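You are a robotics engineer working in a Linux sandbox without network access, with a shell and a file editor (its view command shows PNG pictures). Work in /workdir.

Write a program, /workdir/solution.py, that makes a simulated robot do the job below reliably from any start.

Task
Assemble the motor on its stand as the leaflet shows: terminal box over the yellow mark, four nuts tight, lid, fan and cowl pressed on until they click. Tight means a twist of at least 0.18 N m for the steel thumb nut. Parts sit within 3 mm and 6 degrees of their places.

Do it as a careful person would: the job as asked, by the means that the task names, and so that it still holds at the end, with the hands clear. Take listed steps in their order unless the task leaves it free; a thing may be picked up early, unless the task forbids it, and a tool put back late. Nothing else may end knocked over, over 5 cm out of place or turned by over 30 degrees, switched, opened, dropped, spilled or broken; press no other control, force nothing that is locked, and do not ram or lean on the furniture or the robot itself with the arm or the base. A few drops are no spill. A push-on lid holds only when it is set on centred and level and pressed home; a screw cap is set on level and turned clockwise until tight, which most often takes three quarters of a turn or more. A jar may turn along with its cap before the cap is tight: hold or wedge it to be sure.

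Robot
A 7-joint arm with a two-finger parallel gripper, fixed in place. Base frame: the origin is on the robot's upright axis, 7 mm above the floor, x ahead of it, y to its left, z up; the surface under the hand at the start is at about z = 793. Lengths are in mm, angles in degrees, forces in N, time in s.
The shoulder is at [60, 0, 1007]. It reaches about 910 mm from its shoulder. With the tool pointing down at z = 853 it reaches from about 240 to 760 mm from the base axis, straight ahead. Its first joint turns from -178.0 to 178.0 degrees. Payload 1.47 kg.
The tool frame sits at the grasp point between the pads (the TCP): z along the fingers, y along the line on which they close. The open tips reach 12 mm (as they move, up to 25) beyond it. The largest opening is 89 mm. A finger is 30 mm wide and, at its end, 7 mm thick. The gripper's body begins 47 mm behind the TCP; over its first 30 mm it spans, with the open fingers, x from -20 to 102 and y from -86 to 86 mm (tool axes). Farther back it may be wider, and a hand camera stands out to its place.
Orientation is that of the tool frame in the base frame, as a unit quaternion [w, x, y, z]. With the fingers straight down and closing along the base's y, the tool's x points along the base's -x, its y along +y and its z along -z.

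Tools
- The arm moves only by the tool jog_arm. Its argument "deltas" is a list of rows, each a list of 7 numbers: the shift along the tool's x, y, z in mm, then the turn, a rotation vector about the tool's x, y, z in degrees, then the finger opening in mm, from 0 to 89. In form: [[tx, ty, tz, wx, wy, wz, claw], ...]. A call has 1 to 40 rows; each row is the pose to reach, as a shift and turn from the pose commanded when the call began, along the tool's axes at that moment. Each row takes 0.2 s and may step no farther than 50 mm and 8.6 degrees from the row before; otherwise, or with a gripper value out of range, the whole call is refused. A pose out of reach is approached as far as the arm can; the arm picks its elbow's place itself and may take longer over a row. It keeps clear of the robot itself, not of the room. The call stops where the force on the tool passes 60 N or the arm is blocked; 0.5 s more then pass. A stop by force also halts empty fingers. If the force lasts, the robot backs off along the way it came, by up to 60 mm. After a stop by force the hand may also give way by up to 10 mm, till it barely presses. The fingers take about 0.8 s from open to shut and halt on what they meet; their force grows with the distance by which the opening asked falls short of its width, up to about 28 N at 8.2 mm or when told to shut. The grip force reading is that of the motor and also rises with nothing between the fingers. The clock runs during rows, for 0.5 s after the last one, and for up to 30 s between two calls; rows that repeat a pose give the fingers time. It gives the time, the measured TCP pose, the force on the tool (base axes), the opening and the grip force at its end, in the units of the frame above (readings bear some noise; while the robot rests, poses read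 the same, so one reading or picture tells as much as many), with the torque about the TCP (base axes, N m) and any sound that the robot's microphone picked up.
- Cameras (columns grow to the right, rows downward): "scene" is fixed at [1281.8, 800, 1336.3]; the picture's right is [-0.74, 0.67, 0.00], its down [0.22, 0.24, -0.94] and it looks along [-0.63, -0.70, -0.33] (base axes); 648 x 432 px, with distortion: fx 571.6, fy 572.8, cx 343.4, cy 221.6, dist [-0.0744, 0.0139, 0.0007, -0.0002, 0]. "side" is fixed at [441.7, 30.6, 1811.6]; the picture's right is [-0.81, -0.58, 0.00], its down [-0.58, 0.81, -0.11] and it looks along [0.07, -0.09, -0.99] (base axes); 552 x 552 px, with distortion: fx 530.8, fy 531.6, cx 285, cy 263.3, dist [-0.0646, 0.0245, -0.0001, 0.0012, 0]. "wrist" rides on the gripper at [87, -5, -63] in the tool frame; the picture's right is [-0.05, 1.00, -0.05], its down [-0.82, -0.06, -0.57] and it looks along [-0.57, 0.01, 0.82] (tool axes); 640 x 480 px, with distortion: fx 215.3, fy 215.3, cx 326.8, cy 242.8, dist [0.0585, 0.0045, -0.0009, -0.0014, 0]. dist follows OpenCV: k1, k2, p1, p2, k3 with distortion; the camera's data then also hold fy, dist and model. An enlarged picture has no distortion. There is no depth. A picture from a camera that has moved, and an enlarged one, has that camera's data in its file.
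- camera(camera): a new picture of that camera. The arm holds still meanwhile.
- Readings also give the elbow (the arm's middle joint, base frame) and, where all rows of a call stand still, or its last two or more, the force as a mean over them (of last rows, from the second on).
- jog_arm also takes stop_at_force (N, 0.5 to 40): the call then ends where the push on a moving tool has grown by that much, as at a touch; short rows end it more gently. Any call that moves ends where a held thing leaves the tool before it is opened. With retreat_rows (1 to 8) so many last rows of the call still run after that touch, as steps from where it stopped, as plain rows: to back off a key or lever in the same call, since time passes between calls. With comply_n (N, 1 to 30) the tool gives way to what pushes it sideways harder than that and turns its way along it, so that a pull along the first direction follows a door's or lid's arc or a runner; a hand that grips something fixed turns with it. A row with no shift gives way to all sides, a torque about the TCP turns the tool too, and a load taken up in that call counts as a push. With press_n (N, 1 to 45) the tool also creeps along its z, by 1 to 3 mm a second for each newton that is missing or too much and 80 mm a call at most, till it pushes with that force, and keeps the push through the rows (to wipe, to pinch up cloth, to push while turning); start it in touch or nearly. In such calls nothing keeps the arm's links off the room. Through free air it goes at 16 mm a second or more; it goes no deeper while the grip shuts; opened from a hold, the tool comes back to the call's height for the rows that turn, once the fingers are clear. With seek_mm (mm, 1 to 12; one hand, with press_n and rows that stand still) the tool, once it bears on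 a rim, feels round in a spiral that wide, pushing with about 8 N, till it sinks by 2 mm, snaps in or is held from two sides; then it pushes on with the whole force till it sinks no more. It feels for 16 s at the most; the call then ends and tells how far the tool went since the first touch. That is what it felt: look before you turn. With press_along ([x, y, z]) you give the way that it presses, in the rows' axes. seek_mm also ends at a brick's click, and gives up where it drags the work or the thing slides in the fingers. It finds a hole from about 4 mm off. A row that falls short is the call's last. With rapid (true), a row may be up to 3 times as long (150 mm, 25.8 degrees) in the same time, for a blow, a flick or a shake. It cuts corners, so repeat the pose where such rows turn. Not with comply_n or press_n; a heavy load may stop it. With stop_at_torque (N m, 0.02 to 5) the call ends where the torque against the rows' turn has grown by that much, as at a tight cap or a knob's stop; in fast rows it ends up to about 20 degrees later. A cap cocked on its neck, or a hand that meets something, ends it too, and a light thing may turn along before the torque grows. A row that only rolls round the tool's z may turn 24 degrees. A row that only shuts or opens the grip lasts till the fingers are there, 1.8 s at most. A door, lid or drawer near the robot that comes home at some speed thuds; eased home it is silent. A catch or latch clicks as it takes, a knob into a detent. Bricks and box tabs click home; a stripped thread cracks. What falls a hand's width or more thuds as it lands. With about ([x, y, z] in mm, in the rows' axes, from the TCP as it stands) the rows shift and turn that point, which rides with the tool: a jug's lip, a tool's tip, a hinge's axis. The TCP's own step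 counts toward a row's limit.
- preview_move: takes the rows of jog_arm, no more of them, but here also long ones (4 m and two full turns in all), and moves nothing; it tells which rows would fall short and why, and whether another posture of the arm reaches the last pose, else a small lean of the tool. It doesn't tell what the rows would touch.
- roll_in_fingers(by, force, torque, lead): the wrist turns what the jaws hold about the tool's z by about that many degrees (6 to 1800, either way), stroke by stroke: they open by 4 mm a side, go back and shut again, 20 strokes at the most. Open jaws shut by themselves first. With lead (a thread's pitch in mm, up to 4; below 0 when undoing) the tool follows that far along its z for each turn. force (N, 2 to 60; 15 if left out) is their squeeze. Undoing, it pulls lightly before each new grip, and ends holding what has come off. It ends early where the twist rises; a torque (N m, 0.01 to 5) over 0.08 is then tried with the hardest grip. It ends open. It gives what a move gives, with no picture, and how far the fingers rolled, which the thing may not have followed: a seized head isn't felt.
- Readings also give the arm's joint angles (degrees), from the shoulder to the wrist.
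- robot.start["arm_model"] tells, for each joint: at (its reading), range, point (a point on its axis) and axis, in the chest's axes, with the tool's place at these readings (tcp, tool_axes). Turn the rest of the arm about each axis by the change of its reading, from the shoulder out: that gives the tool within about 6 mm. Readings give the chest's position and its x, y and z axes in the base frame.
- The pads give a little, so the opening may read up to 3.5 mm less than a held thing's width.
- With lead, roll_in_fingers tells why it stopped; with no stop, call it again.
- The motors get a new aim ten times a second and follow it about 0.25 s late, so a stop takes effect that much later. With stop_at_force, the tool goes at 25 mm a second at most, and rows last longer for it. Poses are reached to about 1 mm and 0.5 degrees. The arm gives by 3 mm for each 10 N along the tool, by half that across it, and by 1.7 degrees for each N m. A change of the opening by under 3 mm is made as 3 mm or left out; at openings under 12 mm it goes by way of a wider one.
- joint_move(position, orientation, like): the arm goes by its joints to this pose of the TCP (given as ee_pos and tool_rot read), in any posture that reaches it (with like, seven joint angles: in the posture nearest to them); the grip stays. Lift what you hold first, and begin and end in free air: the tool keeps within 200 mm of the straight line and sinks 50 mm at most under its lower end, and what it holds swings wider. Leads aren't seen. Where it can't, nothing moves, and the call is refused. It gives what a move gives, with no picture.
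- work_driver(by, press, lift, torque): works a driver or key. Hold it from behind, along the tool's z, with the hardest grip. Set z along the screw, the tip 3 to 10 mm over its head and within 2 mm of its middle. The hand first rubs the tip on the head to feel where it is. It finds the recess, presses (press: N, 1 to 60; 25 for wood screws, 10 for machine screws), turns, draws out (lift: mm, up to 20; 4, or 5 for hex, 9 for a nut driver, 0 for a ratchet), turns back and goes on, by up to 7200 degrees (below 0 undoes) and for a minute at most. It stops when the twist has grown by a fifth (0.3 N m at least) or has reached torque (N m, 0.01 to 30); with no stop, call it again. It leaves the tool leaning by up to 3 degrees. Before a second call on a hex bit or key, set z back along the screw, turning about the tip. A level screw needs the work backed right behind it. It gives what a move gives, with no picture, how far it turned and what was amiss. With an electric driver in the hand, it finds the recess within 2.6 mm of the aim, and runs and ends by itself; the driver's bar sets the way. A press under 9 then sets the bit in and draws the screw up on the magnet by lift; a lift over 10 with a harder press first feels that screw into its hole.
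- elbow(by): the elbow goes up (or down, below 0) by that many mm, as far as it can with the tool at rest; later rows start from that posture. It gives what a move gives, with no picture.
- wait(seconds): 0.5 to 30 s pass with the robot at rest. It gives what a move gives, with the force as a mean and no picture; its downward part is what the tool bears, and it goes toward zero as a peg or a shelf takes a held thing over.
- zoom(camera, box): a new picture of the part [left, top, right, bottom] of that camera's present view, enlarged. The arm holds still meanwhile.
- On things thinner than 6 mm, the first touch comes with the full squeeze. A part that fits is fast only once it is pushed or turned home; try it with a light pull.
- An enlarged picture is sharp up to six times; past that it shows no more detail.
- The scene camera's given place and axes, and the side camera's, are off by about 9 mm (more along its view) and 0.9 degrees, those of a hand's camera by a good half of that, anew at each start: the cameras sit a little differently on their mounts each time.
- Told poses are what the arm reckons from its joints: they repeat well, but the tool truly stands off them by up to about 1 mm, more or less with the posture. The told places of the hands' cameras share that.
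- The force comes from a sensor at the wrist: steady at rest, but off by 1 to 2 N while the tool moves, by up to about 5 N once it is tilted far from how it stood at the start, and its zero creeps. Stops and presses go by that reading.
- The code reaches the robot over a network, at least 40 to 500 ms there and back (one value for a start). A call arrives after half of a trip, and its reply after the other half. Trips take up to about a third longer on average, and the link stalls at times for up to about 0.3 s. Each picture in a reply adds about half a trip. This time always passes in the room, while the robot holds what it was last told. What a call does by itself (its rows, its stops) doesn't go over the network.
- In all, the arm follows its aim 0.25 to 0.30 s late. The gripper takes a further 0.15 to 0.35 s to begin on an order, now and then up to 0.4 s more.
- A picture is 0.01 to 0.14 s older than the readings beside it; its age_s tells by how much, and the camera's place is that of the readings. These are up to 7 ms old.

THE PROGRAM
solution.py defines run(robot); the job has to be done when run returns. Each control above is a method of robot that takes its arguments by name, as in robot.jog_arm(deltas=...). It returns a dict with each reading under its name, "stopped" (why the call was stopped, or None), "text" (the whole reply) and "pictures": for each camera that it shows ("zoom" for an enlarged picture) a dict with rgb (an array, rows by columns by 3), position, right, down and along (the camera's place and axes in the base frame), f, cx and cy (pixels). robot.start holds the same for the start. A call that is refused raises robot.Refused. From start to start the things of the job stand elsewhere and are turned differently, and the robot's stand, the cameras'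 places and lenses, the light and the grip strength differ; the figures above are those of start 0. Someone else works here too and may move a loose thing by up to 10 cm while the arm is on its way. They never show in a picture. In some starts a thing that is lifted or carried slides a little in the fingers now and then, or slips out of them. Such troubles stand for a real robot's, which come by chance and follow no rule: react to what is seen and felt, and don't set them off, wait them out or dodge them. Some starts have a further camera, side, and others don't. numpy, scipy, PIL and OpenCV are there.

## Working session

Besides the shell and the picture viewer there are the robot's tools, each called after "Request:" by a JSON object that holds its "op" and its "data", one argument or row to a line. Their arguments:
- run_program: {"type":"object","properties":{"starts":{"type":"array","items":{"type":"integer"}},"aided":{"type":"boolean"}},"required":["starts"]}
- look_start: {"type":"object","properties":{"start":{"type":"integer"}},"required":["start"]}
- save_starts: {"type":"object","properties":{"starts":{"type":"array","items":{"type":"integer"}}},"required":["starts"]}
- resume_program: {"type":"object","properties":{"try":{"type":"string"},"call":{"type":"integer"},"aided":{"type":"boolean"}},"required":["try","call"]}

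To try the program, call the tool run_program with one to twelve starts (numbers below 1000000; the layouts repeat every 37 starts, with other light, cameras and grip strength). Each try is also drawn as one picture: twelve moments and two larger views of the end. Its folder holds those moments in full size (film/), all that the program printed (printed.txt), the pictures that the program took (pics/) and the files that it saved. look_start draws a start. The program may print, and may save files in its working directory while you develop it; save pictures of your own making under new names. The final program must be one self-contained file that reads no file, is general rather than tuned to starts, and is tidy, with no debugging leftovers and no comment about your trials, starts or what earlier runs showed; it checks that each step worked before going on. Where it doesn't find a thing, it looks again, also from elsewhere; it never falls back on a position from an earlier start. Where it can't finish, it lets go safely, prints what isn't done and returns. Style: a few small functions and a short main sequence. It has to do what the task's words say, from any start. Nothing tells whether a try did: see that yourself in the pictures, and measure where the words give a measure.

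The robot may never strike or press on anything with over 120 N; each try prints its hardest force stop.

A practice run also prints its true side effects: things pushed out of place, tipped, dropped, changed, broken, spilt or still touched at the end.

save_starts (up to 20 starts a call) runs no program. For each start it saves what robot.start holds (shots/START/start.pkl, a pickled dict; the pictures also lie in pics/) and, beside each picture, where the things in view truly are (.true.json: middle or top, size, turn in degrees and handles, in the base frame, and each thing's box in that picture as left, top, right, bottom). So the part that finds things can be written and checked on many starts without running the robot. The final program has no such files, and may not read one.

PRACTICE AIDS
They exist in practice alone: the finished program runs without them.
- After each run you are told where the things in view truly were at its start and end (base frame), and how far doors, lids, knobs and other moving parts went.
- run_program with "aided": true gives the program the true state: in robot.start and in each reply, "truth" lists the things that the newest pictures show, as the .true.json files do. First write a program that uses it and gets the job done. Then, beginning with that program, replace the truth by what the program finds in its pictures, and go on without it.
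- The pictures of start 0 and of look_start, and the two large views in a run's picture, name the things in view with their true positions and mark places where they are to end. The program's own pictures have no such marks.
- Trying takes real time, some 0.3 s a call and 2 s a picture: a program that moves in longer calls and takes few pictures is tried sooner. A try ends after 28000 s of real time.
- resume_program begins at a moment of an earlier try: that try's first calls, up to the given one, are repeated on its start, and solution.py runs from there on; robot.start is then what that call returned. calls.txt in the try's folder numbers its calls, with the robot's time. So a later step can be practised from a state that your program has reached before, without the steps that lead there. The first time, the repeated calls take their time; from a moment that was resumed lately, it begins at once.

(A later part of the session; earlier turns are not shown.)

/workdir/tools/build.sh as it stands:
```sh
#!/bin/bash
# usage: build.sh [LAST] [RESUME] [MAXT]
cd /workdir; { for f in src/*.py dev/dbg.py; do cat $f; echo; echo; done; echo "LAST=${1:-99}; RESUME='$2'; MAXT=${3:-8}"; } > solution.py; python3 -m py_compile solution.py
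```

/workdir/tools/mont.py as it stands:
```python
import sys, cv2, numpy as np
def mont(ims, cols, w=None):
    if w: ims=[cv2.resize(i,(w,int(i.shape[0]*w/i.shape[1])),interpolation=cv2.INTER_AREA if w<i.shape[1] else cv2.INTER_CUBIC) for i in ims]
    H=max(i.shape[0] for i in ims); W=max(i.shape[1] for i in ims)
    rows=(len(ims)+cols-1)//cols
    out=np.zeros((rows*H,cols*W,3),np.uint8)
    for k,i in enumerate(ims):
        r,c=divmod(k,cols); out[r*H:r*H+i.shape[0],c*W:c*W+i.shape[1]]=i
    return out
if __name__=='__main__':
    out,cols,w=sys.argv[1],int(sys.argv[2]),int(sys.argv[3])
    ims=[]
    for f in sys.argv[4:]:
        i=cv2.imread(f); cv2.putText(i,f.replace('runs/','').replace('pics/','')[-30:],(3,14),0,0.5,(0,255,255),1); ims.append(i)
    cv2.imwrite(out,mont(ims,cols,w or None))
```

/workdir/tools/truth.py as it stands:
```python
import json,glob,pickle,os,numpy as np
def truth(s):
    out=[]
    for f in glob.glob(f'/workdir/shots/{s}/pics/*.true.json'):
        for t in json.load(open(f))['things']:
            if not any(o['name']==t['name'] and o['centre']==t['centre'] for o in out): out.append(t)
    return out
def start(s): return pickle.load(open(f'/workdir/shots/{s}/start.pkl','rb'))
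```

```bash
cd /workdir && cat src/60_handler.py dev/dbg.py
```

```text
# ---------------------------------------------------------------- looking round

TABLE = 797.0  # roughly; the stand tells the true level
SIDES = ((-21, -7), (0, 25), (21, -7))  # leans of the hand, aside and outward, for a look from three sides
LEDGES = (7, 14, 47, 140)  # heights on and against the motor where a dropped part may come to rest


class Scout:
    """Gets the hand about without touching anything, and keeps the knowledge of the bench up to date."""

    def __init__(self, robot):
        self.robot, self.arm = robot, Arm(robot)
        self.eye = Eye(robot, self.arm)
        self.bench, self.load, self.surveys = None, None, 0
        self.home, self.mishaps = self.arm.pose, (Trouble, robot.Refused)

    def carried(self, tool):
        """The load, which is kept in the tool's frame, for that pose of the tool."""
        return [replace(self.load, pose=tool @ self.load.pose)] if self.load else []

    def is_clear(self, tool, points):
        opening = max(self.arm.claw, self.arm.opening)
        gaps = [other.distance_to(load.skin[::3]).min() for load in self.carried(tool) for other in self.bench.others()
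                if norm(other.middle - load.middle) < other.shape.radius + load.shape.radius + 15]
        gaps += [load.skin[:, 2].min() - self.bench.level for load in self.carried(tool)]
        return min(gaps, default=99) > 14 and clearance(tool, opening, points, self.bench.level + 15) > 10

    def unwind(self):
        """Sets the shoulder straight, high over the bench: it winds up where the upper arm stands upright."""
        self.arm.rise(max(1, self.bench.level + 300 + 40 * bool(self.load) - self.arm.aim[2, 3]), 26)
        with suppress(self.robot.Refused):
            self.arm.settle(self.arm.aim)

    def go(self, goal):
        """Goes to a pose, no higher than it takes to pass over everything."""
        if abs(self.arm.joints[2]) > (70 if self.load else 45):
            self.unwind()
        points, heights, route = self.bench.skin()[::2], [], self.arm.route(goal)
        for tool in route:
            lifts = np.arange(0, 400, 15.0)
            heights.append(next((lift for lift in lifts if self.is_clear(within_reach(shift(z=lift) @ tool), points)), 400))
        heights = np.max([heights[:1] + heights[:-1], heights, heights[1:] + heights[-1:]], axis=0)
        heights[0] = max(heights[0], self.arm.aim[2, 3] - route[0][2, 3])
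        heights[-1] = max(heights[-1], goal[2, 3] - route[-1][2, 3])
        heights = np.minimum(np.maximum.accumulate(heights), np.maximum.accumulate(heights[::-1])[::-1])
        corners = [self.arm.aim, *(shift(z=height) @ tool for height, tool in zip(heights, route)), goal]
        self.arm.follow([within_reach(pose) for leg in zip(corners, corners[1:])
                         for pose in steps_between(*leg, 26 if self.load else 42, 7)])

    def see(self, thing, *left_out, centre=None, radius=None):
        """The thing as a close picture from here shows it."""
        view = self.eye.view(thing.middle if centre is None else centre, radius or thing.shape.radius + 10)
        return fit(thing, [view], self.bench.others(*left_out) + self.carried(self.arm.pose))

    def look(self, point, height, radius, aside=0, outward=0):
        """Goes to where the camera has a free sight of a point, and takes a picture."""
        self.arm.claw, points = WIDE_OPEN, self.bench.skin()
        screens = [thing for thing in self.bench.others() if thing.distance_to(point) > 2]
        usual = np.clip((norm((point - SHOULDER)[:2]) - 440) / 6, -20, 15) + outward
        posts = [self.eye.post(point, height + more, usual + lean, aside + side)
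                 for more, side, lean in product((0, 70), (0, -20, 20), (0, 15, -15))]
        posts.sort(key=lambda post: hidden_from(carry(post, self.eye.mount[:3, 3]), point[None], screens)[0])
        self.go(next((post for post in posts if strain(post) < np.inf and self.is_clear(post, points)),
                     self.eye.post(point, height + 150, usual)))
        return self.eye.view(point, radius)

    def spot_stand(self):
        """Looks for the stand from high up, first where the scene camera is aimed."""
        scene = self.robot.start["pictures"]["scene"]
        gaze = scene["position"] + np.array(scene["along"]) * (900 - scene["position"][2]) / scene["along"][2]
        self.arm.claw = WIDE_OPEN
        self.arm.rise(max(1, TABLE + 375 - self.arm.pose[2, 3]))
        for aside in (0, 25, -25, 50, -50, 80, -80):
            centre = SHOULDER * [1, 1, 0] + carry(turn(z=bearing_of(gaze) + aside), [550, 0, TABLE])
            self.home = self.eye.post(centre, 470, 20)
            self.arm.settle(self.home)
            view = self.eye.view(centre, 260)
            for hunch in candidates(STAND, np.eye(4), view, TABLE, 1):
                stand = fit(replace(hunch, play=(5, 5, 12, 0, 0, 4)), [view])
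                if stand.score > SURE:
                    return stand, view
        raise Trouble("the stand is not to be seen")

    def get_bearings(self):
        """Finds the stand, sets the camera right by looking at it from all sides, and surveys the bench."""
        stand, view = self.spot_stand()
        self.bench, views = Bench(stand), [view]
        for attitude, offset in (([0, -30, 0], (-10, 0, -260)), ([0, 0, 0], (-60, 110, -200)), ([0, 0, 90], (0, 0, -195)),
                                 ([0, 0, 0], (-60, -110, -200)), ([0, 0, -90], (0, 0, -195))):
            self.go(within_reach(tool_at(stand.pose[:3, 3], attitude) @ shift(*offset)))
            views.append(self.eye.view(stand.middle + 8 * UP, 85))
        stand, self.eye.correction = calibrate(stand, views)
        if stand.score < SURE:
            raise Trouble("the stand could not be measured")
        self.bench = Bench(stand)
        self.survey(KIT, views[:1])

    def survey(self, wanted, views=()):
        """Looks over all of the bench, each time from other places."""
        stand = self.bench.motor[0].pose[:3, 3]
        frame = shift(*stand) @ turn(z=bearing_of(stand) + (0, 20, -20)[self.surveys % 3])
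        aside, spread = (0, 18, -18)[self.surveys % 3], 1 + 0.2 * (self.surveys % 2)
        self.surveys += 1
        self.arm.rise(max(1, self.bench.level + 300 - self.arm.aim[2, 3]))
        spots = ((0, 0), (-220, 0), (-220, -250), (0, -250), (200, -250), (200, 0), (200, 250), (0, 250), (-220, 250))
        views = [*views] + [self.look(carry(frame, [x, y * spread, 0]), 420, 160, aside) for x, y in spots]
        self.bench.update(views, wanted)

    def search(self, shape, seats):
        """Seeks a missing thing on its seats, on the bench and on the motor, pausing after each attempt."""
        yield from map(self.inspect, self.bench.likeliest_suspects(shape)[:2])
        yield from (self.inspect(Thing(shape, seat, ANYHOW)) for seat in seats)
        yield self.survey([shape])
        yield from map(self.inspect, self.bench.likeliest_suspects(shape))
        views = [self.look(self.bench.motor[0].middle, 280, 105, *way) for way in SIDES]
        yield self.bench.find(shape, rests_of(shape), views, LEDGES)
        yield from map(self.inspect, self.bench.likeliest_suspects(shape))

    def locate(self, shape, *seats):
        """A loose thing of that shape, freshly seen: one that was handled before, or else the one with most room."""
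        def merit(thing):
            room = min(other.distance_to(thing.middle) for other in self.bench.others(thing))
            return min(room, 40) + 60 * thing.score + 200 * (thing.play != ON_TABLE or thing.score < SURE)

        search = self.search(shape, seats)
        for attempt in range(24):
            known = [thing for thing in self.bench.loose if thing.shape is shape]
            if self.bench.missing(shape) and (not known or attempt < 3):
                next(search, None)
            elif found := self.revisit(max(known, key=merit)):
                return found
        raise Trouble(f"no {shape.name} is to be seen")

    def revisit(self, thing):
        """Looks at a thing and what is round it. Gives the thing if it is still there."""
        if thing.play == ON_TABLE:
            self.bench.update([self.look(thing.middle, 300, 140)], [thing.shape])
            if thing not in self.bench.loose:
                return None
        return self.inspect(thing)

    def inspect(self, thing):
        """Makes out from three sides how a thing lies or sits. Gives it, or forgets it if it is not there."""
        try:
            views = [self.look(thing.middle, 240, thing.shape.radius + 34, *way) for way in SIDES]
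        finally:
            self.bench.loose = [other for other in self.bench.loose if other is not thing]
        DBG.keep(thing, views, self.bench)  #DBG
        found = self.bench.make_out(thing, views)
        DBG.fit(found, views, self.bench.others())  #DBG
        if found.score > SURE:
            self.bench.loose.append(found)
            return found
        return None


# ---------------------------------------------------------------- handling parts

SLIDING = (3, 0.3, 3, 0.3, 4, 3)


class Handler(Scout):
    """Picks parts up and puts them down."""

    width, as_gripped = 0.0, None

    def reach_for(self, part, grasp):
        """Brings the open fingers over a part, with a last look at it. Gives the tool's pose for the grasp."""
        self.arm.claw, back = grasp.opening, shift(z=-48)
        self.go(within_reach(part.pose @ grasp.pose @ back))
        seen = self.see(replace(part, play=ON_TABLE), part)
        if seen.score < SEEN or norm(seen.middle - part.middle) > 6:
            raise Trouble(f"the {part.shape.name} has been moved")
        part.pose = seen.pose
        self.arm.move(within_reach(part.pose @ grasp.pose @ back))
        return part.pose @ grasp.pose

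    def take(self, part, grasp):
        part.score = 0.0
        if self.arm.feel(self.reach_for(part, grasp), 7):
            raise Trouble(f"something is in the way of the {part.shape.name}")
        self.arm.grip(0)
        if not grasp.width - 3.5 < self.arm.opening < grasp.opening - 4.5:
            raise Trouble(f"the fingers missed the {part.shape.name}")
        view, screens = self.eye.view(part.middle, part.shape.radius + 6), self.bench.others(part)
        gripped = fit(replace(part, play=(1.5, 1.5, 0, 0, 0, 3)), [view], screens)
        gripped, to_tool = gripped if gripped.score > SEEN else part, inverse(self.arm.pose)
        self.as_gripped = to_tool @ fit(replace(gripped, play=SLIDING), [view], screens, self.arm.pose[:3, :3]).pose
        self.load, self.width = replace(gripped, pose=to_tool @ gripped.pose), self.arm.opening
        DBG.log('took', part.shape.name, 'opening', self.width, 'off', six_of(self.load.pose @ grasp.pose))  #DBG
        self.bench.loose.remove(part)

    def pick_up(self, part, grasp):
        self.take(part, grasp)
        if self.arm.feel(within_reach(shift(z=22) @ self.arm.aim), 16):
            raise Trouble(f"the {part.shape.name} is stuck")

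    def holds(self):
        return self.load is not None and self.arm.opening > self.width - 5

    def check_load(self):
        """Looks whether the load has slid in the fingers, and takes account of that."""
        name, tool = self.load.shape.name, self.arm.pose
        expected = Thing(self.load.shape, tool @ self.as_gripped, SLIDING)
        view = self.eye.view(expected.middle, expected.shape.radius + 6)
        seen = fit(expected, [view], self.bench.others(), tool[:3, :3])
        before, after = (view.project(carry(thing.pose, thing.edges[:, :3])) for thing in (expected, seen))
        slide = np.abs(after - before).mean() / view.scale_at(expected.middle)
        DBG.log('slid %.2f' % slide, six_of(inverse(expected.pose) @ seen.pose), 'opening', self.arm.opening)  #DBG
        swing = angle_between(seen.pose[:3, 2], expected.pose[:3, 2])
        if not self.holds() or seen.score < (SEEN if slide < 2 else SURE) or slide > seen.shape.radius / 4 or swing > 6:
            raise Trouble(f"the {name} has slipped")
        if slide > 0.6:
            self.load.pose = inverse(tool) @ seen.pose @ inverse(self.as_gripped) @ self.load.pose
            self.as_gripped = inverse(tool) @ seen.pose

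    def tool_for(self, place, height=0.0):
        return shift(z=height) @ place @ inverse(self.load.pose)

    def release(self, place, play):
        """Lets the load go, expecting it to end in that place, and draws the fingers back."""
        part, self.load = Thing(self.load.shape, place, play), None
        self.bench.loose.append(part)
        self.draw_back()
        return part

    def draw_back(self):
        if self.arm.claw < self.arm.opening - 2:
            self.arm.grip(self.arm.opening + 2 * GAP)
        self.arm.move(within_reach(self.arm.aim @ shift(z=-55)), 15)

    def set_down(self, place):
        self.go(within_reach(self.tool_for(place, 35)))
        self.arm.feel(self.tool_for(place, -3), 2.5 + abs(self.arm.force[2]))
        self.release(place, ANYHOW)

    def move_aside(self, part):
        """Sets a part where it can be gripped better, turning it upright, or else moves what hems it in."""
        for thing in sorted(self.bench.loose, key=lambda other: other.distance_to(part.skin).min() - 99 * (other is part)):
            if thing.shape in GRASPS and thing.distance_to(part.skin).min() < 70:
                tipped = thing.shape in BELTS and thing.pose[2, 2] < 0.97
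                choices = GRASPS[thing.shape] + (grasps_all_round(thing.shape) if tipped else [])
                choice = plan(self.bench, thing, choices, self.bench.free_places(thing), tipped=tipped)
                DBG.plan('aside', thing, choice)  #DBG
                if choice:
                    self.pick_up(thing, choice[0])
                    return self.set_down(choice[1])
        raise Trouble(f"the {part.shape.name} cannot be gripped")

    def put_load_away(self):
        if not self.holds():
            return
        points, places = self.bench.skin(), self.bench.free_places(self.carried(self.arm.pose)[0])
        tools = [self.tool_for(place) for place in places]
        choices = cheapest((strain(tool) + crowding(tool, self.width + 2 * GAP, points, self.bench.level - 2), place)
                           for tool, place in zip(tools, places))
        if choices and not self.arm.feel(within_reach(shift(z=30) @ self.arm.aim), 14):
            self.set_down(choices[0][1])
        else:
            self.arm.feel(shift(z=self.bench.level - self.carried(self.arm.aim)[0].skin[:, 2].min()) @ self.arm.aim, 3)

    def let_go(self):
        if self.load is None:
            return self.draw_back()
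        part = self.carried(self.arm.pose)[0]
        if self.holds():
            return self.release(part.pose, ANYHOW)
        return self.release(shift(*part.middle[:2], self.bench.level) @ rests_of(part.shape)[0], ON_TABLE)

    def recover(self):
        """After a mishap: puts down what is still in the fingers, and gets clear."""
        for action in (self.put_load_away, self.put_load_away, self.let_go):
            jammed = "out of reach" in self.arm.text
            with suppress(*self.mishaps):
                action()
            if jammed and "out of reach" in self.arm.text:
                with suppress(*self.mishaps):
                    self.arm.settle(self.home)
import os, pickle, time, sys
np.set_printoptions(precision=2, suppress=True, linewidth=200)
class _Dbg:
    n=0; k=0; clock=0; troubles=0; calls=0; on=True; t0=time.time(); truth=None; quiet=0; out='.'
    def log(s,*a):
        with open(s.out+'/log.txt','a') as f: print('[%d]'%s.calls,*a,file=f)
    def fit(s,t,views,screens):
        if not s.on or s.quiet or sys._getframe(2).f_code.co_name in('<genexpr>','<listcomp>','best_of','update'): return
        s.n+=1; os.makedirs(s.out+'/fit',exist_ok=True); pose=t.pose
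        s.log('fit%03d'%s.n,t.shape.name,pose[:3,3],'yaw %.1f tilt %.1f score %.2f'%(heading(pose[:3,0]),angle_between(pose[:3,2],UP),t.score),sys._getframe(2).f_code.co_name)
        for k,v in enumerate(views[-2:]):
            im=v.picture['rgb'][...,::-1].copy(); 
            for _,e in sights_of(t,np.r_[t.edges,t.shape.fine],[v],screens):
              for u in trace(v,inverse(v.pose)@pose,e)[0]: cv2.circle(im,(int(u.real*16),int(u.imag*16)),22,(0,255,0),-1,cv2.LINE_AA,4)
            cv2.imwrite(s.out+'/fit/%03d_%d_c%d.jpg'%(s.n,k,s.calls),im)
    def plan(s,what,part,choice):
        if not choice: return s.log('PLAN',what,part.shape.name,'none')
        g,p=choice; f=lambda T:'r%d att %s bend %d'%(norm((T[:3,3]-SHOULDER)[:2]),attitude_of(T).round(),posture_of(T)[2])
        s.log('PLAN',what,part.shape.name,'w',g.width,'tilt',g.tilt,'cost %.1f'%s.cost,f(part.pose@g.pose),'->',f(p@g.pose),'tip %d'%angle_between(p[:3,2],UP))
    def keep(s,thing,views,bench):
        if s.on and s.out=='.':
            T=lambda L:[(t.shape.name,t.pose,t.play,t.score) for t in L]
            pickle.dump(dict(thing=T([thing]),motor=T(bench.motor),loose=T(bench.loose),used=bench.used,views=[(v.picture,inverse(v.told)@v.pose,v.carrier.pose) for v in views]),open('insp_c%d.pkl'%s.calls,'wb'))
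    def step(s,n,a): s.log('STEP',s.k,n,[x.shape.name for x in a],'sim %d real %d'%(s.clock,time.time()-s.t0))
    def trouble(s,t,f):
        import traceback
        m='TROUBLE step %d call %d: %s <%s>'%(s.k,s.calls,str(t)[:200],' '.join(x.name for x in traceback.extract_tb(t.__traceback__)[1:])); s.log(m,f.arm.text[-200:] if f.arm.stopped else ''); print(m[:150]); s.troubles+=1
        if s.troubles>=MAXT: s.end(f); raise SystemExit
    def select(s,f,steps):
        if RESUME:
            d=pickle.load(open(RESUME,'rb')); SH={x.name:x for x in [*KIT,STAND]}; T=lambda L:[Thing(SH[n],*r) for n,*r in L]
            f.bench=Bench(T(d['motor'])[0]); f.bench.motor,f.bench.loose,f.bench.used,f.eye.correction,f.arm.claw,s.k=T(d['motor']),T(d['loose']),d['used'],d['c'],d['claw'],d['k']; f.surveys=1; f.home=f.eye.post(f.bench.motor[0].pose[:3,3],470,20)
        return steps[s.k:LAST]
    def save(s,f):
        s.k+=1; T=lambda L:[(t.shape.name,t.pose,t.play,t.score) for t in L]
        pickle.dump(dict(motor=T(f.bench.motor),loose=T(f.bench.loose),used=f.bench.used,c=f.eye.correction,claw=f.arm.claw,k=s.k),open('st%02d_c%d.pkl'%(s.k,s.calls),'wb'))
    def end(s,f): print('steps',s.k,'sim %d real %d'%(s.clock,time.time()-s.t0)); s.log('END')
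DBG=_Dbg()
_STD=('stopped','text','clock','ee_pos','tool_rot','contact_force','ft_torque','opening','grasp_force','joint angles','elbow',"joints allow a turn about the tool's z of",'chest position','chest axes','truth','pictures','arm_model','mean force')
class Spy:
    def __init__(s,r): s._r=r; s.start=r.start; s.Refused=r.Refused; s._f=open('trace.txt','w'); DBG.truth=r.start.get('truth')
    def __getattr__(s,n):
        f=getattr(s._r,n)
        def g(**kw):
            r=f(**kw); DBG.calls+=1
            if r.get('truth'): DBG.truth=r['truth']
            k={a:b for a,b in kw.items() if a!='deltas'}
            if 'deltas' in kw: k['n']=len(kw['deltas']); k['d']=np.round(kw['deltas'][-1],1).tolist()
            ex={a:str(b)[:150] for a,b in r.items() if a not in _STD}
            if 'ee_pos' in r:
                DBG.clock=r['clock']
                print(DBG.calls,n,k,'->',r['clock'],r['ee_pos'],'F',r.get('mean force',r['contact_force']),r['ft_torque'],'o',r['opening'],r['grasp_force'],[round(j) for j in r['joint angles']],ex,file=s._f,flush=True)
                ex={a:b for a,b in ex.items() if 'changed by as much' not in b}
                if ex: DBG.log('   !',n,ex)
            else: print(DBG.calls,n,k,r['text'][:150] if n!='zoom' else '',file=s._f,flush=True)
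            return r
        return g
```

```bash
cd /workdir && tools/build.sh && tail -2 solution.py
```

```text
LAST=99; RESUME=''; MAXT=8
```

Request:
{"op": "run_program", "data": {
  "starts": [3,14,16,31,29,20]
}}

```text
start 3: the program ran to its end; ended at 1827 s after 778 calls; force stops 0; side effects: none; picture: runs/044_start3/film.png
truly, at the start (base frame, mm): ball bearing middle [410.0, 376.0, 807.0], turned 75.0 degrees; ball bearing middle [178.0, 807.0, 807.0], turned -6.0 degrees; stator middle [477.0, 707.0, 842.0], turned -62.0 degrees; rotor middle [279.0, 584.0, 821.0], turned 30.0 degrees; end shield middle [404.0, 285.0, 812.0], turned 86.0 degrees; terminal board middle [262.0, 353.0, 813.0], turned -164.0 degrees; steel thumb nut middle [188.0, 510.0, 810.0], turned 111.0 degrees; steel thumb nut middle [350.0, 659.0, 810.0], turned 64.0 degrees; steel thumb nut middle [152.0, 628.0, 810.0], turned 37.0 degrees; steel thumb nut middle [241.0, 443.0, 810.0], turned -5.0 degrees; terminal box lid middle [537.0, 495.0, 815.0], turned 152.0 degrees; cooling fan middle [302.0, 274.0, 814.0], turned -8.0 degrees; fan cowl middle [559.0, 320.0, 822.0], turned -46.0 degrees; motor stand middle [402.0, 507.0, 874.0], turned -77.0 degrees
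truly, at the end (base frame, mm): ball bearing middle [402.0, 507.0, 923.0], turned 90.0 degrees; ball bearing middle [402.0, 507.0, 858.0], turned -99.0 degrees; stator middle [386.0, 504.0, 890.0], turned -77.0 degrees; rotor middle [402.0, 507.0, 893.0], turned -159.0 degrees; end shield middle [403.0, 507.0, 933.0], turned 103.0 degrees; terminal board middle [350.0, 496.0, 907.0], turned 103.0 degrees; steel thumb nut middle [430.0, 552.0, 944.0], turned -130.0 degrees; steel thumb nut middle [375.0, 463.0, 944.0], turned -170.0 degrees; steel thumb nut middle [358.0, 535.0, 944.0], turned 160.0 degrees; steel thumb nut middle [446.0, 480.0, 944.0], turned 96.0 degrees; terminal box lid middle [350.0, 496.0, 910.0], turned -77.0 degrees; cooling fan middle [402.0, 507.0, 958.0], turned 14.0 degrees; fan cowl middle [403.0, 507.0, 956.0], turned -65.0 degrees; motor stand middle [402.0, 507.0, 874.0], turned -77.0 degrees; leaflet middle [702.0, 561.0, 935.0], turned -75.0 degrees
TROUBLE step 10 call 367: the thumb nut has been moved <run_nut_on fetch pick_up take reach_for>
steps 16 sim 1827 real 2846

start 14: the program ran to its end; ended at 1856 s after 783 calls; force stops 0; side effects: none; picture: runs/044_start14/film.png
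truly, at the start (base frame, mm): ball bearing middle [550.0, 559.0, 807.0], turned 178.0 degrees; ball bearing middle [409.0, 546.0, 807.0], turned -180.0 degrees; stator middle [513.0, 467.0, 842.0], turned -6.0 degrees; rotor middle [683.0, 225.0, 821.0], turned -156.0 degrees; end shield middle [406.0, 123.0, 812.0], turned 6.0 degrees; terminal board middle [372.0, 343.0, 813.0], turned 24.0 degrees; steel thumb nut middle [329.0, 302.0, 810.0], turned 12.0 degrees; steel thumb nut middle [355.0, 250.0, 810.0], turned 138.0 degrees; steel thumb nut middle [396.0, 463.0, 810.0], turned 162.0 degrees; steel thumb nut middle [360.0, 554.0, 810.0], turned -12.0 degrees; terminal box lid middle [333.0, 447.0, 815.0], turned 3.0 degrees; cooling fan middle [642.0, 320.0, 814.0], turned -78.0 degrees; fan cowl middle [529.0, 70.0, 822.0], turned -98.0 degrees
truly, at the end (base frame, mm): ball bearing middle [506.0, 273.0, 923.0], turned 127.0 degrees; ball bearing middle [506.0, 273.0, 858.0], turned 145.0 degrees; stator middle [489.0, 275.0, 890.0], turned -99.0 degrees; rotor middle [505.0, 273.0, 893.0], turned -72.0 degrees; end shield middle [506.0, 273.0, 933.0], turned -9.0 degrees; terminal board middle [453.0, 281.0, 907.0], turned -98.0 degrees; steel thumb nut middle [548.0, 304.0, 944.0], turned 142.0 degrees; steel thumb nut middle [475.0, 315.0, 944.0], turned -100.0 degrees; steel thumb nut middle [464.0, 242.0, 944.0], turned -96.0 degrees; steel thumb nut middle [537.0, 231.0, 944.0], turned 73.0 degrees; terminal box lid middle [453.0, 280.0, 910.0], turned -99.0 degrees; cooling fan middle [505.0, 273.0, 958.0], turned -99.0 degrees; fan cowl middle [506.0, 273.0, 956.0], turned -115.0 degrees; motor stand middle [506.0, 273.0, 874.0], turned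 -99.0 degrees; leaflet middle [804.0, 249.0, 935.0], turned -90.0 degrees
TROUBLE step 6 call 231: the rotor has slipped <install put_on fetch stand_rotor_up put_on insert line_up check_load>
TROUBLE step 15 call 748: a part slipped out of the fingers <install put_on insert line_up go follow send>
steps 16 sim 1855 real 2851

start 16: the program ran to its end; ended at 3216 s after 1276 calls; force stops 0; side effects: none; picture: runs/044_start16/film.png
truly, at the start (base frame, mm): ball bearing middle [327.0, 422.0, 796.0], turned 97.0 degrees; ball bearing middle [536.0, 424.0, 796.0], turned -84.0 degrees; stator middle [447.0, 511.0, 832.0], turned 84.0 degrees; rotor middle [606.0, 375.0, 810.0], turned 105.0 degrees; end shield middle [406.0, 113.0, 801.0], turned -71.0 degrees; terminal board middle [500.0, 146.0, 802.0], turned 131.0 degrees; steel thumb nut middle [337.0, 200.0, 800.0], turned 105.0 degrees; steel thumb nut middle [257.0, 218.0, 800.0], turned -28.0 degrees; steel thumb nut middle [454.0, 383.0, 800.0], turned -178.0 degrees; steel thumb nut middle [352.0, 349.0, 800.0], turned 23.0 degrees; terminal box lid middle [324.0, 258.0, 805.0], turned 132.0 degrees; cooling fan middle [282.0, 69.0, 804.0], turned -23.0 degrees; fan cowl middle [552.0, 33.0, 811.0], turned 175.0 degrees
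truly, at the end (base frame, mm): ball bearing middle [456.0, 270.0, 912.0], turned 73.0 degrees; ball bearing middle [457.0, 270.0, 847.0], turned -125.0 degrees; stator middle [440.0, 272.0, 880.0], turned -97.0 degrees; rotor middle [456.0, 270.0, 883.0], turned -71.0 degrees; end shield middle [457.0, 269.0, 922.0], turned -96.0 degrees; terminal board middle [404.0, 276.0, 896.0], turned 84.0 degrees; steel thumb nut middle [497.0, 302.0, 934.0], turned -64.0 degrees; steel thumb nut middle [424.0, 310.0, 934.0], turned 113.0 degrees; steel thumb nut middle [489.0, 229.0, 934.0], turned -66.0 degrees; steel thumb nut middle [416.0, 237.0, 934.0], turned 124.0 degrees; terminal box lid middle [404.0, 276.0, 899.0], turned -96.0 degrees; cooling fan middle [282.0, 69.0, 804.0], turned -23.0 degrees; fan cowl middle [552.0, 33.0, 811.0], turned 175.0 degrees; motor stand middle [457.0, 270.0, 864.0], turned -96.0 degrees
TROUBLE step 6 call 270: the rotor cannot be gripped as it has to be <install put_on fetch stand_rotor_up put_on fetch>
TROUBLE step 6 call 366: the rotor cannot be gripped as it has to be <install put_on fetch stand_rotor_up put_on fetch>
TROUBLE step 6 call 462: the rotor cannot be gripped as it has to be <install put_on fetch stand_rotor_up put_on fetch>
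TROUBLE step 6 call 549: a part slipped out of the fingers <install put_on fetch stand_rotor_up put_on fetch move_aside set_down go follow send>
TROUBLE step 6 call 649: the rotor cannot be gripped as it has to be <install put_on fetch stand_rotor_up put_on fetch>
TROUBLE step 6 call 734: a part slipped out of the fingers <install put_on fetch stand_rotor_up put_on fetch move_aside set_down go follow send>
TROUBLE step 8 call 834: a part slipped out of the fingers <install put_on fetch pick_up feel send>
TROUBLE step 14 call 1276: the fingers missed the cooling fan <install put_on fetch move_aside pick_up take>
steps 14 sim 3215 real 4356

start 31: the program ran to its end; ended at 1752 s after 740 calls; force stops 0; side effects: none; picture: runs/044_start31/film.png
truly, at the start (base frame, mm): ball bearing middle [212.0, 352.0, 797.0], turned -72.0 degrees; ball bearing middle [401.0, 591.0, 797.0], turned -13.0 degrees; stator middle [362.0, 510.0, 832.0], turned -35.0 degrees; rotor middle [617.0, 349.0, 865.0], turned -89.0 degrees; end shield middle [530.0, 238.0, 802.0], turned 60.0 degrees; terminal board middle [480.0, 176.0, 803.0], turned 154.0 degrees; steel thumb nut middle [246.0, 541.0, 800.0], turned -4.0 degrees; steel thumb nut middle [127.0, 408.0, 800.0], turned -161.0 degrees; steel thumb nut middle [263.0, 426.0, 800.0], turned -91.0 degrees; steel thumb nut middle [332.0, 228.0, 800.0], turned -154.0 degrees; terminal box lid middle [601.0, 427.0, 805.0], turned -170.0 degrees; cooling fan middle [501.0, 109.0, 804.0], turned -171.0 degrees; fan cowl middle [685.0, 283.0, 812.0], turned -45.0 degrees; motor stand middle [469.0, 422.0, 864.0], turned -22.0 degrees
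truly, at the end (base frame, mm): ball bearing middle [469.0, 422.0, 848.0], turned -65.0 degrees; ball bearing middle [469.0, 421.0, 913.0], turned -45.0 degrees; stator middle [463.0, 406.0, 880.0], turned -21.0 degrees; rotor middle [469.0, 422.0, 883.0], turned -173.0 degrees; end shield middle [469.0, 422.0, 923.0], turned 68.0 degrees; terminal board middle [451.0, 372.0, 897.0], turned 159.0 degrees; steel thumb nut middle [516.0, 442.0, 934.0], turned 88.0 degrees; steel thumb nut middle [448.0, 469.0, 934.0], turned -53.0 degrees; steel thumb nut middle [421.0, 401.0, 934.0], turned 53.0 degrees; steel thumb nut middle [489.0, 374.0, 934.0], turned -12.0 degrees; terminal box lid middle [450.0, 372.0, 900.0], turned -21.0 degrees; cooling fan middle [469.0, 422.0, 948.0], turned -141.0 degrees; fan cowl middle [469.0, 422.0, 946.0], turned 4.0 degrees; motor stand middle [469.0, 422.0, 864.0], turned -22.0 degrees; leaflet middle [684.0, 566.0, 925.0], turned -46.0 degrees
TROUBLE step 1 call 71: the rotor holder was not to be seen <clear_stand stand_rotor_up>
steps 16 sim 1752 real 2850

start 29: the program ran to its end; ended at 1833 s after 679 calls; force stops 0; side effects: none; picture: runs/044_start29/film.png
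truly, at the start (base frame, mm): ball bearing middle [447.0, 301.0, 806.0], turned 20.0 degrees; ball bearing middle [432.0, 607.0, 806.0], turned -21.0 degrees; stator middle [567.0, 546.0, 841.0], turned 5.0 degrees; rotor middle [625.0, 193.0, 849.0], turned -136.0 degrees; end shield middle [509.0, 82.0, 811.0], turned 162.0 degrees; terminal board middle [678.0, 402.0, 812.0], turned -15.0 degrees; steel thumb nut middle [473.0, 435.0, 809.0], turned -15.0 degrees; steel thumb nut middle [782.0, 396.0, 809.0], turned -162.0 degrees; steel thumb nut middle [640.0, 434.0, 809.0], turned -2.0 degrees; steel thumb nut middle [518.0, 404.0, 809.0], turned 1.0 degrees; terminal box lid middle [734.0, 177.0, 814.0], turned -142.0 degrees; cooling fan middle [395.0, 146.0, 813.0], turned -130.0 degrees; fan cowl middle [686.0, 66.0, 821.0], turned -119.0 degrees; motor stand middle [619.0, 268.0, 873.0], turned -67.0 degrees
truly, at the end (base frame, mm): ball bearing middle [620.0, 268.0, 857.0], turned 9.0 degrees; ball bearing middle [620.0, 268.0, 922.0], turned -51.0 degrees; stator middle [604.0, 261.0, 889.0], turned -67.0 degrees; rotor middle [620.0, 268.0, 892.0], turned -168.0 degrees; end shield middle [620.0, 268.0, 932.0], turned -157.0 degrees; terminal board middle [571.0, 248.0, 906.0], turned -67.0 degrees; steel thumb nut middle [639.0, 316.0, 944.0], turned -38.0 degrees; steel thumb nut middle [452.0, 329.0, 813.0], turned 130.0 degrees; steel thumb nut middle [571.0, 287.0, 944.0], turned -34.0 degrees; steel thumb nut middle [668.0, 249.0, 944.0], turned -43.0 degrees; terminal box lid middle [571.0, 247.0, 908.0], turned -67.0 degrees; cooling fan middle [395.0, 146.0, 813.0], turned -130.0 degrees; fan cowl middle [427.0, 257.0, 821.0], turned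 -54.0 degrees; motor stand middle [619.0, 268.0, 873.0], turned -67.0 degrees; leaflet middle [893.0, 230.0, 934.0], turned -99.0 degrees
TROUBLE step 9 call 318: a part slipped out of the fingers <run_nut_on fetch move_aside set_down go follow send>
TROUBLE step 12 call 594: the thumb nut has been moved <run_nut_on fetch move_aside pick_up take reach_for>
TROUBLE step 12 call 608: the thumb nut is stuck <run_nut_on fetch move_aside pick_up>
TROUBLE step 12 call 639: the thumb nut has been moved <run_nut_on fetch move_aside pick_up take reach_for>
TROUBLE step 12 call 648: the thumb nut has been moved <run_nut_on fetch pick_up take reach_for>
TROUBLE step 12 call 657: the thumb nut has been moved <run_nut_on fetch pick_up take reach_for>
TROUBLE step 12 call 669: the fingers missed the thumb nut <run_nut_on fetch move_aside pick_up take>
TROUBLE step 12 call 679: the thumb nut has been moved <run_nut_on fetch pick_up take reach_for>
steps 12 sim 1832 real 2859

start 20: the program ran to its end; ended at 3170 s after 2188 calls; force stops 0; side effects: none; picture: runs/044_start20/film.png
truly, at the start (base frame, mm): ball bearing middle [233.0, 360.0, 803.0], turned 63.0 degrees; ball bearing middle [567.0, 390.0, 803.0], turned 78.0 degrees; stator middle [502.0, 683.0, 838.0], turned -147.0 degrees; rotor middle [348.0, 579.0, 817.0], turned 101.0 degrees; end shield middle [424.0, 276.0, 808.0], turned 144.0 degrees; terminal board middle [216.0, 649.0, 809.0], turned -45.0 degrees; steel thumb nut middle [393.0, 630.0, 806.0], turned 68.0 degrees; steel thumb nut middle [255.0, 501.0, 806.0], turned 117.0 degrees; steel thumb nut middle [316.0, 688.0, 806.0], turned 67.0 degrees; steel thumb nut middle [284.0, 313.0, 806.0], turned -97.0 degrees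; terminal box lid middle [299.0, 379.0, 811.0], turned -18.0 degrees; cooling fan middle [312.0, 195.0, 810.0], turned -101.0 degrees; fan cowl middle [564.0, 215.0, 818.0], turned 45.0 degrees; motor stand middle [468.0, 482.0, 870.0], turned -28.0 degrees
truly, at the end (base frame, mm): ball bearing middle [467.0, 486.0, 854.0], turned 68.0 degrees; ball bearing middle [467.0, 486.0, 919.0], turned 106.0 degrees; stator middle [460.0, 471.0, 886.0], turned -29.0 degrees; rotor middle [467.0, 486.0, 889.0], turned 103.0 degrees; end shield middle [467.0, 486.0, 929.0], turned 150.0 degrees; terminal board middle [442.0, 440.0, 903.0], turned -29.0 degrees; steel thumb nut middle [481.0, 436.0, 940.0], turned 177.0 degrees; steel thumb nut middle [454.0, 536.0, 940.0], turned -116.0 degrees; steel thumb nut middle [417.0, 473.0, 940.0], turned -164.0 degrees; steel thumb nut middle [518.0, 499.0, 940.0], turned -79.0 degrees; terminal box lid middle [442.0, 440.0, 905.0], turned -29.0 degrees; cooling fan middle [467.0, 486.0, 954.0], turned -74.0 degrees; fan cowl middle [467.0, 486.0, 952.0], turned 87.0 degrees; motor stand middle [468.0, 486.0, 870.0], turned -30.0 degrees; leaflet middle [731.0, 453.0, 931.0], turned -84.0 degrees
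TROUBLE step 10 call 365: a part slipped out of the fingers <run_nut_on fetch pick_up feel send>
steps 16 sim 3169 real 7650
```

```bash
cd /workdir && cat tools/lg.sh; grep -n "PLAN\|TROUBLE\|STEP" runs/044_start16/log.txt | sed -n 8,60p | cut -c1-190
```

```text
#!/bin/bash
# lg.sh run from to [pattern to drop]
awk -v a=$2 -v b=$3 '{n=substr($1,2)+0; if(n>=a&&n<=b)print}' /workdir/runs/$1/log.txt | grep -v "${4:-bench}" | sed 's/  */ /g; s/\[ /[/g' | cut -c1-${W:-170}
52:[96] PLAN seat on stator terminal board w 28 tilt 0 cost 5.3 r458 att [-0. -0. 22.] bend 39 -> r435 att [ -0.   0. -43.] bend 53 tip 0
64:[111] STEP 5 install ['terminal box lid'] sim 250 real 500
71:[119] PLAN seat on stator terminal box lid none
72:[119] PLAN aside terminal box lid w 32.3 tilt 0 cost 0.9 r368 att [-0. -0. 87.] bend 36 -> r567 att [-0.  0. -0.] bend 48 tip 0
81:[136] PLAN seat on stator terminal box lid w 40.3 tilt 0 cost 2.0 r566 att [ 0. -0. 90.] bend 48 -> r436 att [ -0.   0. -46.] bend 54 tip 0
104:[174] STEP 6 install ['rotor'] sim 390 real 655
111:[182] PLAN seat on stand rotor none
113:[182] PLAN seat on rotor holder rotor none
114:[182] PLAN aside rotor w 37 tilt 85 cost 3.0 r659 att [  3.   4. 161.] bend 69 -> r621 att [ 3. -4. 30.] bend 47 tip 89
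123:[200] PLAN seat on rotor holder rotor none
124:[200] PLAN aside rotor w 37 tilt 85 cost 1.2 r621 att [ 3. -5. 30.] bend 46 -> r621 att [ 3. -4. 30.] bend 47 tip 89
133:[217] PLAN seat on rotor holder rotor none
134:[217] PLAN aside rotor w 37 tilt 85 cost 1.2 r621 att [ 3. -5. 30.] bend 47 -> r621 att [ 3. -4. 30.] bend 47 tip 89
143:[234] PLAN seat on rotor holder rotor none
144:[234] PLAN aside rotor w 37 tilt 85 cost 1.2 r622 att [ 2. -4. 30.] bend 47 -> r621 att [ 3. -4. 30.] bend 47 tip 89
153:[253] PLAN seat on rotor holder rotor none
154:[253] PLAN aside rotor w 37 tilt 85 cost 1.2 r622 att [ 3. -5. 30.] bend 46 -> r621 att [ 3. -4. 30.] bend 47 tip 89
163:[270] TROUBLE step 6 call 270: the rotor cannot be gripped as it has to be <install put_on fetch stand_rotor_up put_on fetch> 
164:[271] STEP 6 install ['rotor'] sim 672 real 946
170:[277] PLAN seat on stand rotor none
172:[277] PLAN seat on rotor holder rotor none
173:[277] PLAN aside rotor w 37 tilt 85 cost 1.2 r623 att [ 3. -5. 31.] bend 47 -> r621 att [ 3. -4. 30.] bend 47 tip 89
182:[296] PLAN seat on rotor holder rotor none
183:[296] PLAN aside rotor w 37 tilt 85 cost 1.2 r622 att [ 3. -5. 30.] bend 46 -> r621 att [ 3. -4. 30.] bend 47 tip 89
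192:[313] PLAN seat on rotor holder rotor none
193:[313] PLAN aside rotor w 37 tilt 85 cost 1.2 r622 att [ 3. -5. 30.] bend 47 -> r621 att [ 3. -4. 30.] bend 47 tip 89
202:[330] PLAN seat on rotor holder rotor none
203:[330] PLAN aside rotor w 37 tilt 85 cost 1.2 r622 att [ 2. -4. 29.] bend 47 -> r621 att [ 3. -4. 30.] bend 47 tip 89
212:[349] PLAN seat on rotor holder rotor none
213:[349] PLAN aside rotor w 37 tilt 85 cost 1.2 r623 att [ 3. -5. 30.] bend 47 -> r621 att [ 3. -4. 30.] bend 47 tip 89
222:[366] TROUBLE step 6 call 366: the rotor cannot be gripped as it has to be <install put_on fetch stand_rotor_up put_on fetch> 
223:[367] STEP 6 install ['rotor'] sim 946 real 1218
229:[373] PLAN seat on stand rotor none
231:[373] PLAN seat on rotor holder rotor none
232:[373] PLAN aside rotor w 37 tilt 85 cost 1.2 r622 att [ 3. -5. 30.] bend 47 -> r621 att [ 3. -4. 30.] bend 47 tip 89
241:[392] PLAN seat on rotor holder rotor none
242:[392] PLAN aside rotor w 37 tilt 85 cost 1.1 r622 att [ 2. -4. 30.] bend 48 -> r621 att [ 3. -4. 30.] bend 47 tip 89
251:[409] PLAN seat on rotor holder rotor none
252:[409] PLAN aside rotor w 37 tilt 85 cost 1.2 r624 att [ 3. -5. 31.] bend 47 -> r621 att [ 3. -4. 30.] bend 47 tip 89
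261:[426] PLAN seat on rotor holder rotor none
262:[426] PLAN aside rotor w 37 tilt 85 cost 1.2 r621 att [ 3. -5. 29.] bend 46 -> r621 att [ 3. -4. 30.] bend 47 tip 89
271:[445] PLAN seat on rotor holder rotor none
272:[445] PLAN aside rotor w 37 tilt 85 cost 1.2 r623 att [ 3. -5. 29.] bend 46 -> r621 att [ 3. -4. 30.] bend 47 tip 89
281:[462] TROUBLE step 6 call 462: the rotor cannot be gripped as it has to be <install put_on fetch stand_rotor_up put_on fetch> 
282:[463] STEP 6 install ['rotor'] sim 1217 real 1486
288:[469] PLAN seat on stand rotor none
290:[469] PLAN seat on rotor holder rotor none
291:[469] PLAN aside rotor w 37 tilt 85 cost 1.2 r622 att [ 2. -4. 30.] bend 47 -> r621 att [ 3. -4. 30.] bend 47 tip 89
300:[488] PLAN seat on rotor holder rotor none
301:[488] PLAN aside rotor w 37 tilt 85 cost 1.2 r623 att [ 3. -5. 30.] bend 47 -> r621 att [ 3. -4. 30.] bend 47 tip 89
310:[505] PLAN seat on rotor holder rotor none
311:[505] PLAN aside rotor w 37 tilt 85 cost 1.3 r622 att [ 3. -5. 30.] bend 45 -> r621 att [ 3. -4. 30.] bend 47 tip 89
320:[522] PLAN seat on rotor holder rotor none
```

```bash
cd /workdir && ls runs/044_start16/*.pkl | grep st; cat tools/plan1.py; cat tools/lib.py | head -60; grep -n "PLAN\|TROUBLE" runs/044_start16/log.txt | awk -F'[][]' '$2>730' | cut -c1-190
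```

```text
runs/044_start16/insp_c1045.pkl
runs/044_start16/insp_c119.pkl
runs/044_start16/insp_c1271.pkl
runs/044_start16/insp_c136.pkl
runs/044_start16/insp_c182.pkl
runs/044_start16/insp_c200.pkl
runs/044_start16/insp_c217.pkl
runs/044_start16/insp_c234.pkl
runs/044_start16/insp_c253.pkl
runs/044_start16/insp_c270.pkl
runs/044_start16/insp_c277.pkl
runs/044_start16/insp_c296.pkl
runs/044_start16/insp_c313.pkl
runs/044_start16/insp_c330.pkl
runs/044_start16/insp_c349.pkl
runs/044_start16/insp_c366.pkl
runs/044_start16/insp_c373.pkl
runs/044_start16/insp_c392.pkl
runs/044_start16/insp_c409.pkl
runs/044_start16/insp_c41.pkl
runs/044_start16/insp_c426.pkl
runs/044_start16/insp_c445.pkl
runs/044_start16/insp_c462.pkl
runs/044_start16/insp_c469.pkl
runs/044_start16/insp_c488.pkl
runs/044_start16/insp_c505.pkl
runs/044_start16/insp_c522.pkl
runs/044_start16/insp_c541.pkl
runs/044_start16/insp_c560.pkl
runs/044_start16/insp_c577.pkl
runs/044_start16/insp_c596.pkl
runs/044_start16/insp_c613.pkl
runs/044_start16/insp_c630.pkl
runs/044_start16/insp_c64.pkl
runs/044_start16/insp_c649.pkl
runs/044_start16/insp_c656.pkl
runs/044_start16/insp_c673.pkl
runs/044_start16/insp_c692.pkl
runs/044_start16/insp_c709.pkl
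runs/044_start16/insp_c726.pkl
runs/044_start16/insp_c747.pkl
runs/044_start16/insp_c769.pkl
runs/044_start16/insp_c794.pkl
runs/044_start16/insp_c825.pkl
runs/044_start16/insp_c848.pkl
runs/044_start16/insp_c86.pkl
runs/044_start16/insp_c877.pkl
runs/044_start16/insp_c928.pkl
runs/044_start16/insp_c96.pkl
runs/044_start16/insp_c979.pkl
runs/044_start16/insp_c985.pkl
runs/044_start16/insp_c991.pkl
runs/044_start16/st01_c33.pkl
runs/044_start16/st02_c33.pkl
runs/044_start16/st03_c56.pkl
runs/044_start16/st04_c86.pkl
runs/044_start16/st05_c111.pkl
runs/044_start16/st06_c174.pkl
runs/044_start16/st07_c786.pkl
runs/044_start16/st08_c817.pkl
runs/044_start16/st09_c865.pkl
runs/044_start16/st10_c920.pkl
runs/044_start16/st11_c971.pkl
runs/044_start16/st12_c1037.pkl
runs/044_start16/st13_c1090.pkl
runs/044_start16/st14_c1263.pkl
exec(open('/workdir/tools/sv.py').read())
import multiprocessing as mp
SH={s.name:s for s in [*KIT,STAND]}
def job(s):
    B=[Thing(SH[n],P) for n,P in pickle.load(open('/workdir/tmp/bench%d.pkl'%s,'rb'))]
    f=Fitter.__new__(Fitter); b=f.bench=Bench(B[0]); b.loose=B[1:]; b.used=[t.middle[:2] for t in B]; out='%2d '%s; t0=time.time()
    if any(b.missing(x) for x in KIT): return out+'incomplete'
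    r=b.all_of(ROTOR)[0]
    for seat in [IN_HOLDER]*int(abs(r.pose[2,2])>.15)+BODY[:4]+[IN_HOLDER]+BODY[4:]+NUT_SEATS+COVERS:
        p=[t for t in b.loose if t.shape is seat.shape][0]; out+=p.shape.name.split()[-1][:3]+' '
        c=f.plan_for(p,seat)
        if not c:
            c=plan(b,p,GRASPS[p.shape],b.free_places(p))
            if not c: out+='STUCK '
            else: out+='(%d)'%c[0].tilt; p.pose=c[1]; c=f.plan_for(p,seat)
        out+='%d/%.0f '%(c[0].tilt,DBG.cost) if c else 'NONE '
        p.pose=f.pose_of(seat)
        if p.shape in THUMBS and not plan(b,p,THUMBS[p.shape],[p.pose]): out+='NOPRESS '
        if seat is not IN_HOLDER: b.loose.remove(p); b.motor.append(p)
        if p.shape is NUT:
            p.pose=shift(z=-5)@p.pose
            if not plan(b,p,[g for g in GRASPS[NUT] if g.seats],[p.pose],STROKES): out+='NOTIGHT '
    return out+'%.0fs'%(time.time()-t0)
if __name__=='__main__':
    for o in mp.Pool(2).imap(job,[int(a) for a in sys.argv[1:]] or sorted(SV)): print(o,flush=True)
import glob,json,sys,os
_src=''
for f in sorted(glob.glob('/workdir/src/*.py'))+['/workdir/dev/dbg.py']:
    exec(compile(open(f).read(),f,'exec'),globals())
sys.path.insert(0,'/workdir/tools')
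from truth import truth,start
from mont import mont
def loadpic(p):
    d=json.load(open(p[:-4]+'.json')); d=dict(d); d['rgb']=cv2.imread(p)[...,::-1].copy(); return d
DBG.out='/workdir/tmp'
457:[734] TROUBLE step 6 call 734: a part slipped out of the fingers <install put_on fetch stand_rotor_up put_on fetch move_aside set_down go follow send> , -140.0]
469:[747] PLAN seat on stand rotor none
471:[747] PLAN seat on rotor holder rotor w 37 tilt -65 cost 14.3 r661 att [  13.  -21. -149.] bend 27 -> r520 att [65. -0. 90.] bend 86 tip 0
487:[769] PLAN seat on stand rotor w 9.6 tilt 0 cost 0.2 r521 att [-0. -0. -4.] bend 59 -> r478 att [-0. -0.  5.] bend 60 tip 0
505:[794] PLAN seat on rotor ball bearing w 30 tilt 0 cost 3.6 r498 att [-0. -0.  5.] bend 41 -> r478 att [-0. -0.  5.] bend 58 tip 0
528:[825] PLAN seat on stand end shield w 66 tilt 0 cost 0.7 r362 att [-0. -0.  1.] bend 34 -> r478 att [ -0.   0. -40.] bend 59 tip 0
534:[834] TROUBLE step 8 call 834: a part slipped out of the fingers <install put_on fetch pick_up feel send> , -170.0]
546:[848] PLAN seat on stand end shield w 66 tilt 0 cost 0.7 r363 att [-0. -0.  1.] bend 34 -> r478 att [ -0.   0. -40.] bend 59 tip 0
565:[877] PLAN seat on stand thumb nut w 23.7 tilt 0 cost 0.2 r548 att [-0.  0. -6.] bend 46 -> r486 att [-0.  0. -4.] bend 63 tip 0
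583:[928] PLAN seat on stand thumb nut w 23.7 tilt 0 cost 0.2 r294 att [-0.  0. -4.] bend 36 -> r477 att [-0.  0. -2.] bend 62 tip 0
609:[991] PLAN seat on stand thumb nut w 23.7 tilt 0 cost 0.2 r340 att [ -0.   0. -52.] bend 35 -> r530 att [-0. -0.  4.] bend 65 tip 0
627:[1045] PLAN seat on stand thumb nut w 23.7 tilt 0 cost 1.8 r452 att [-0. -5. 17.] bend 31 -> r427 att [-0. -0.  5.] bend 61 tip 0
670:[1271] PLAN seat on end shield cooling fan none
671:[1271] PLAN aside cooling fan w 58 tilt -108 cost 73.8 r238 att [ 27.  24. -45.] bend 68 -> r362 att [-65.   4. -94.] bend 81 tip 43
673:[1276] TROUBLE step 14 call 1276: the fingers missed the cooling fan <install put_on fetch move_aside pick_up take> 
```

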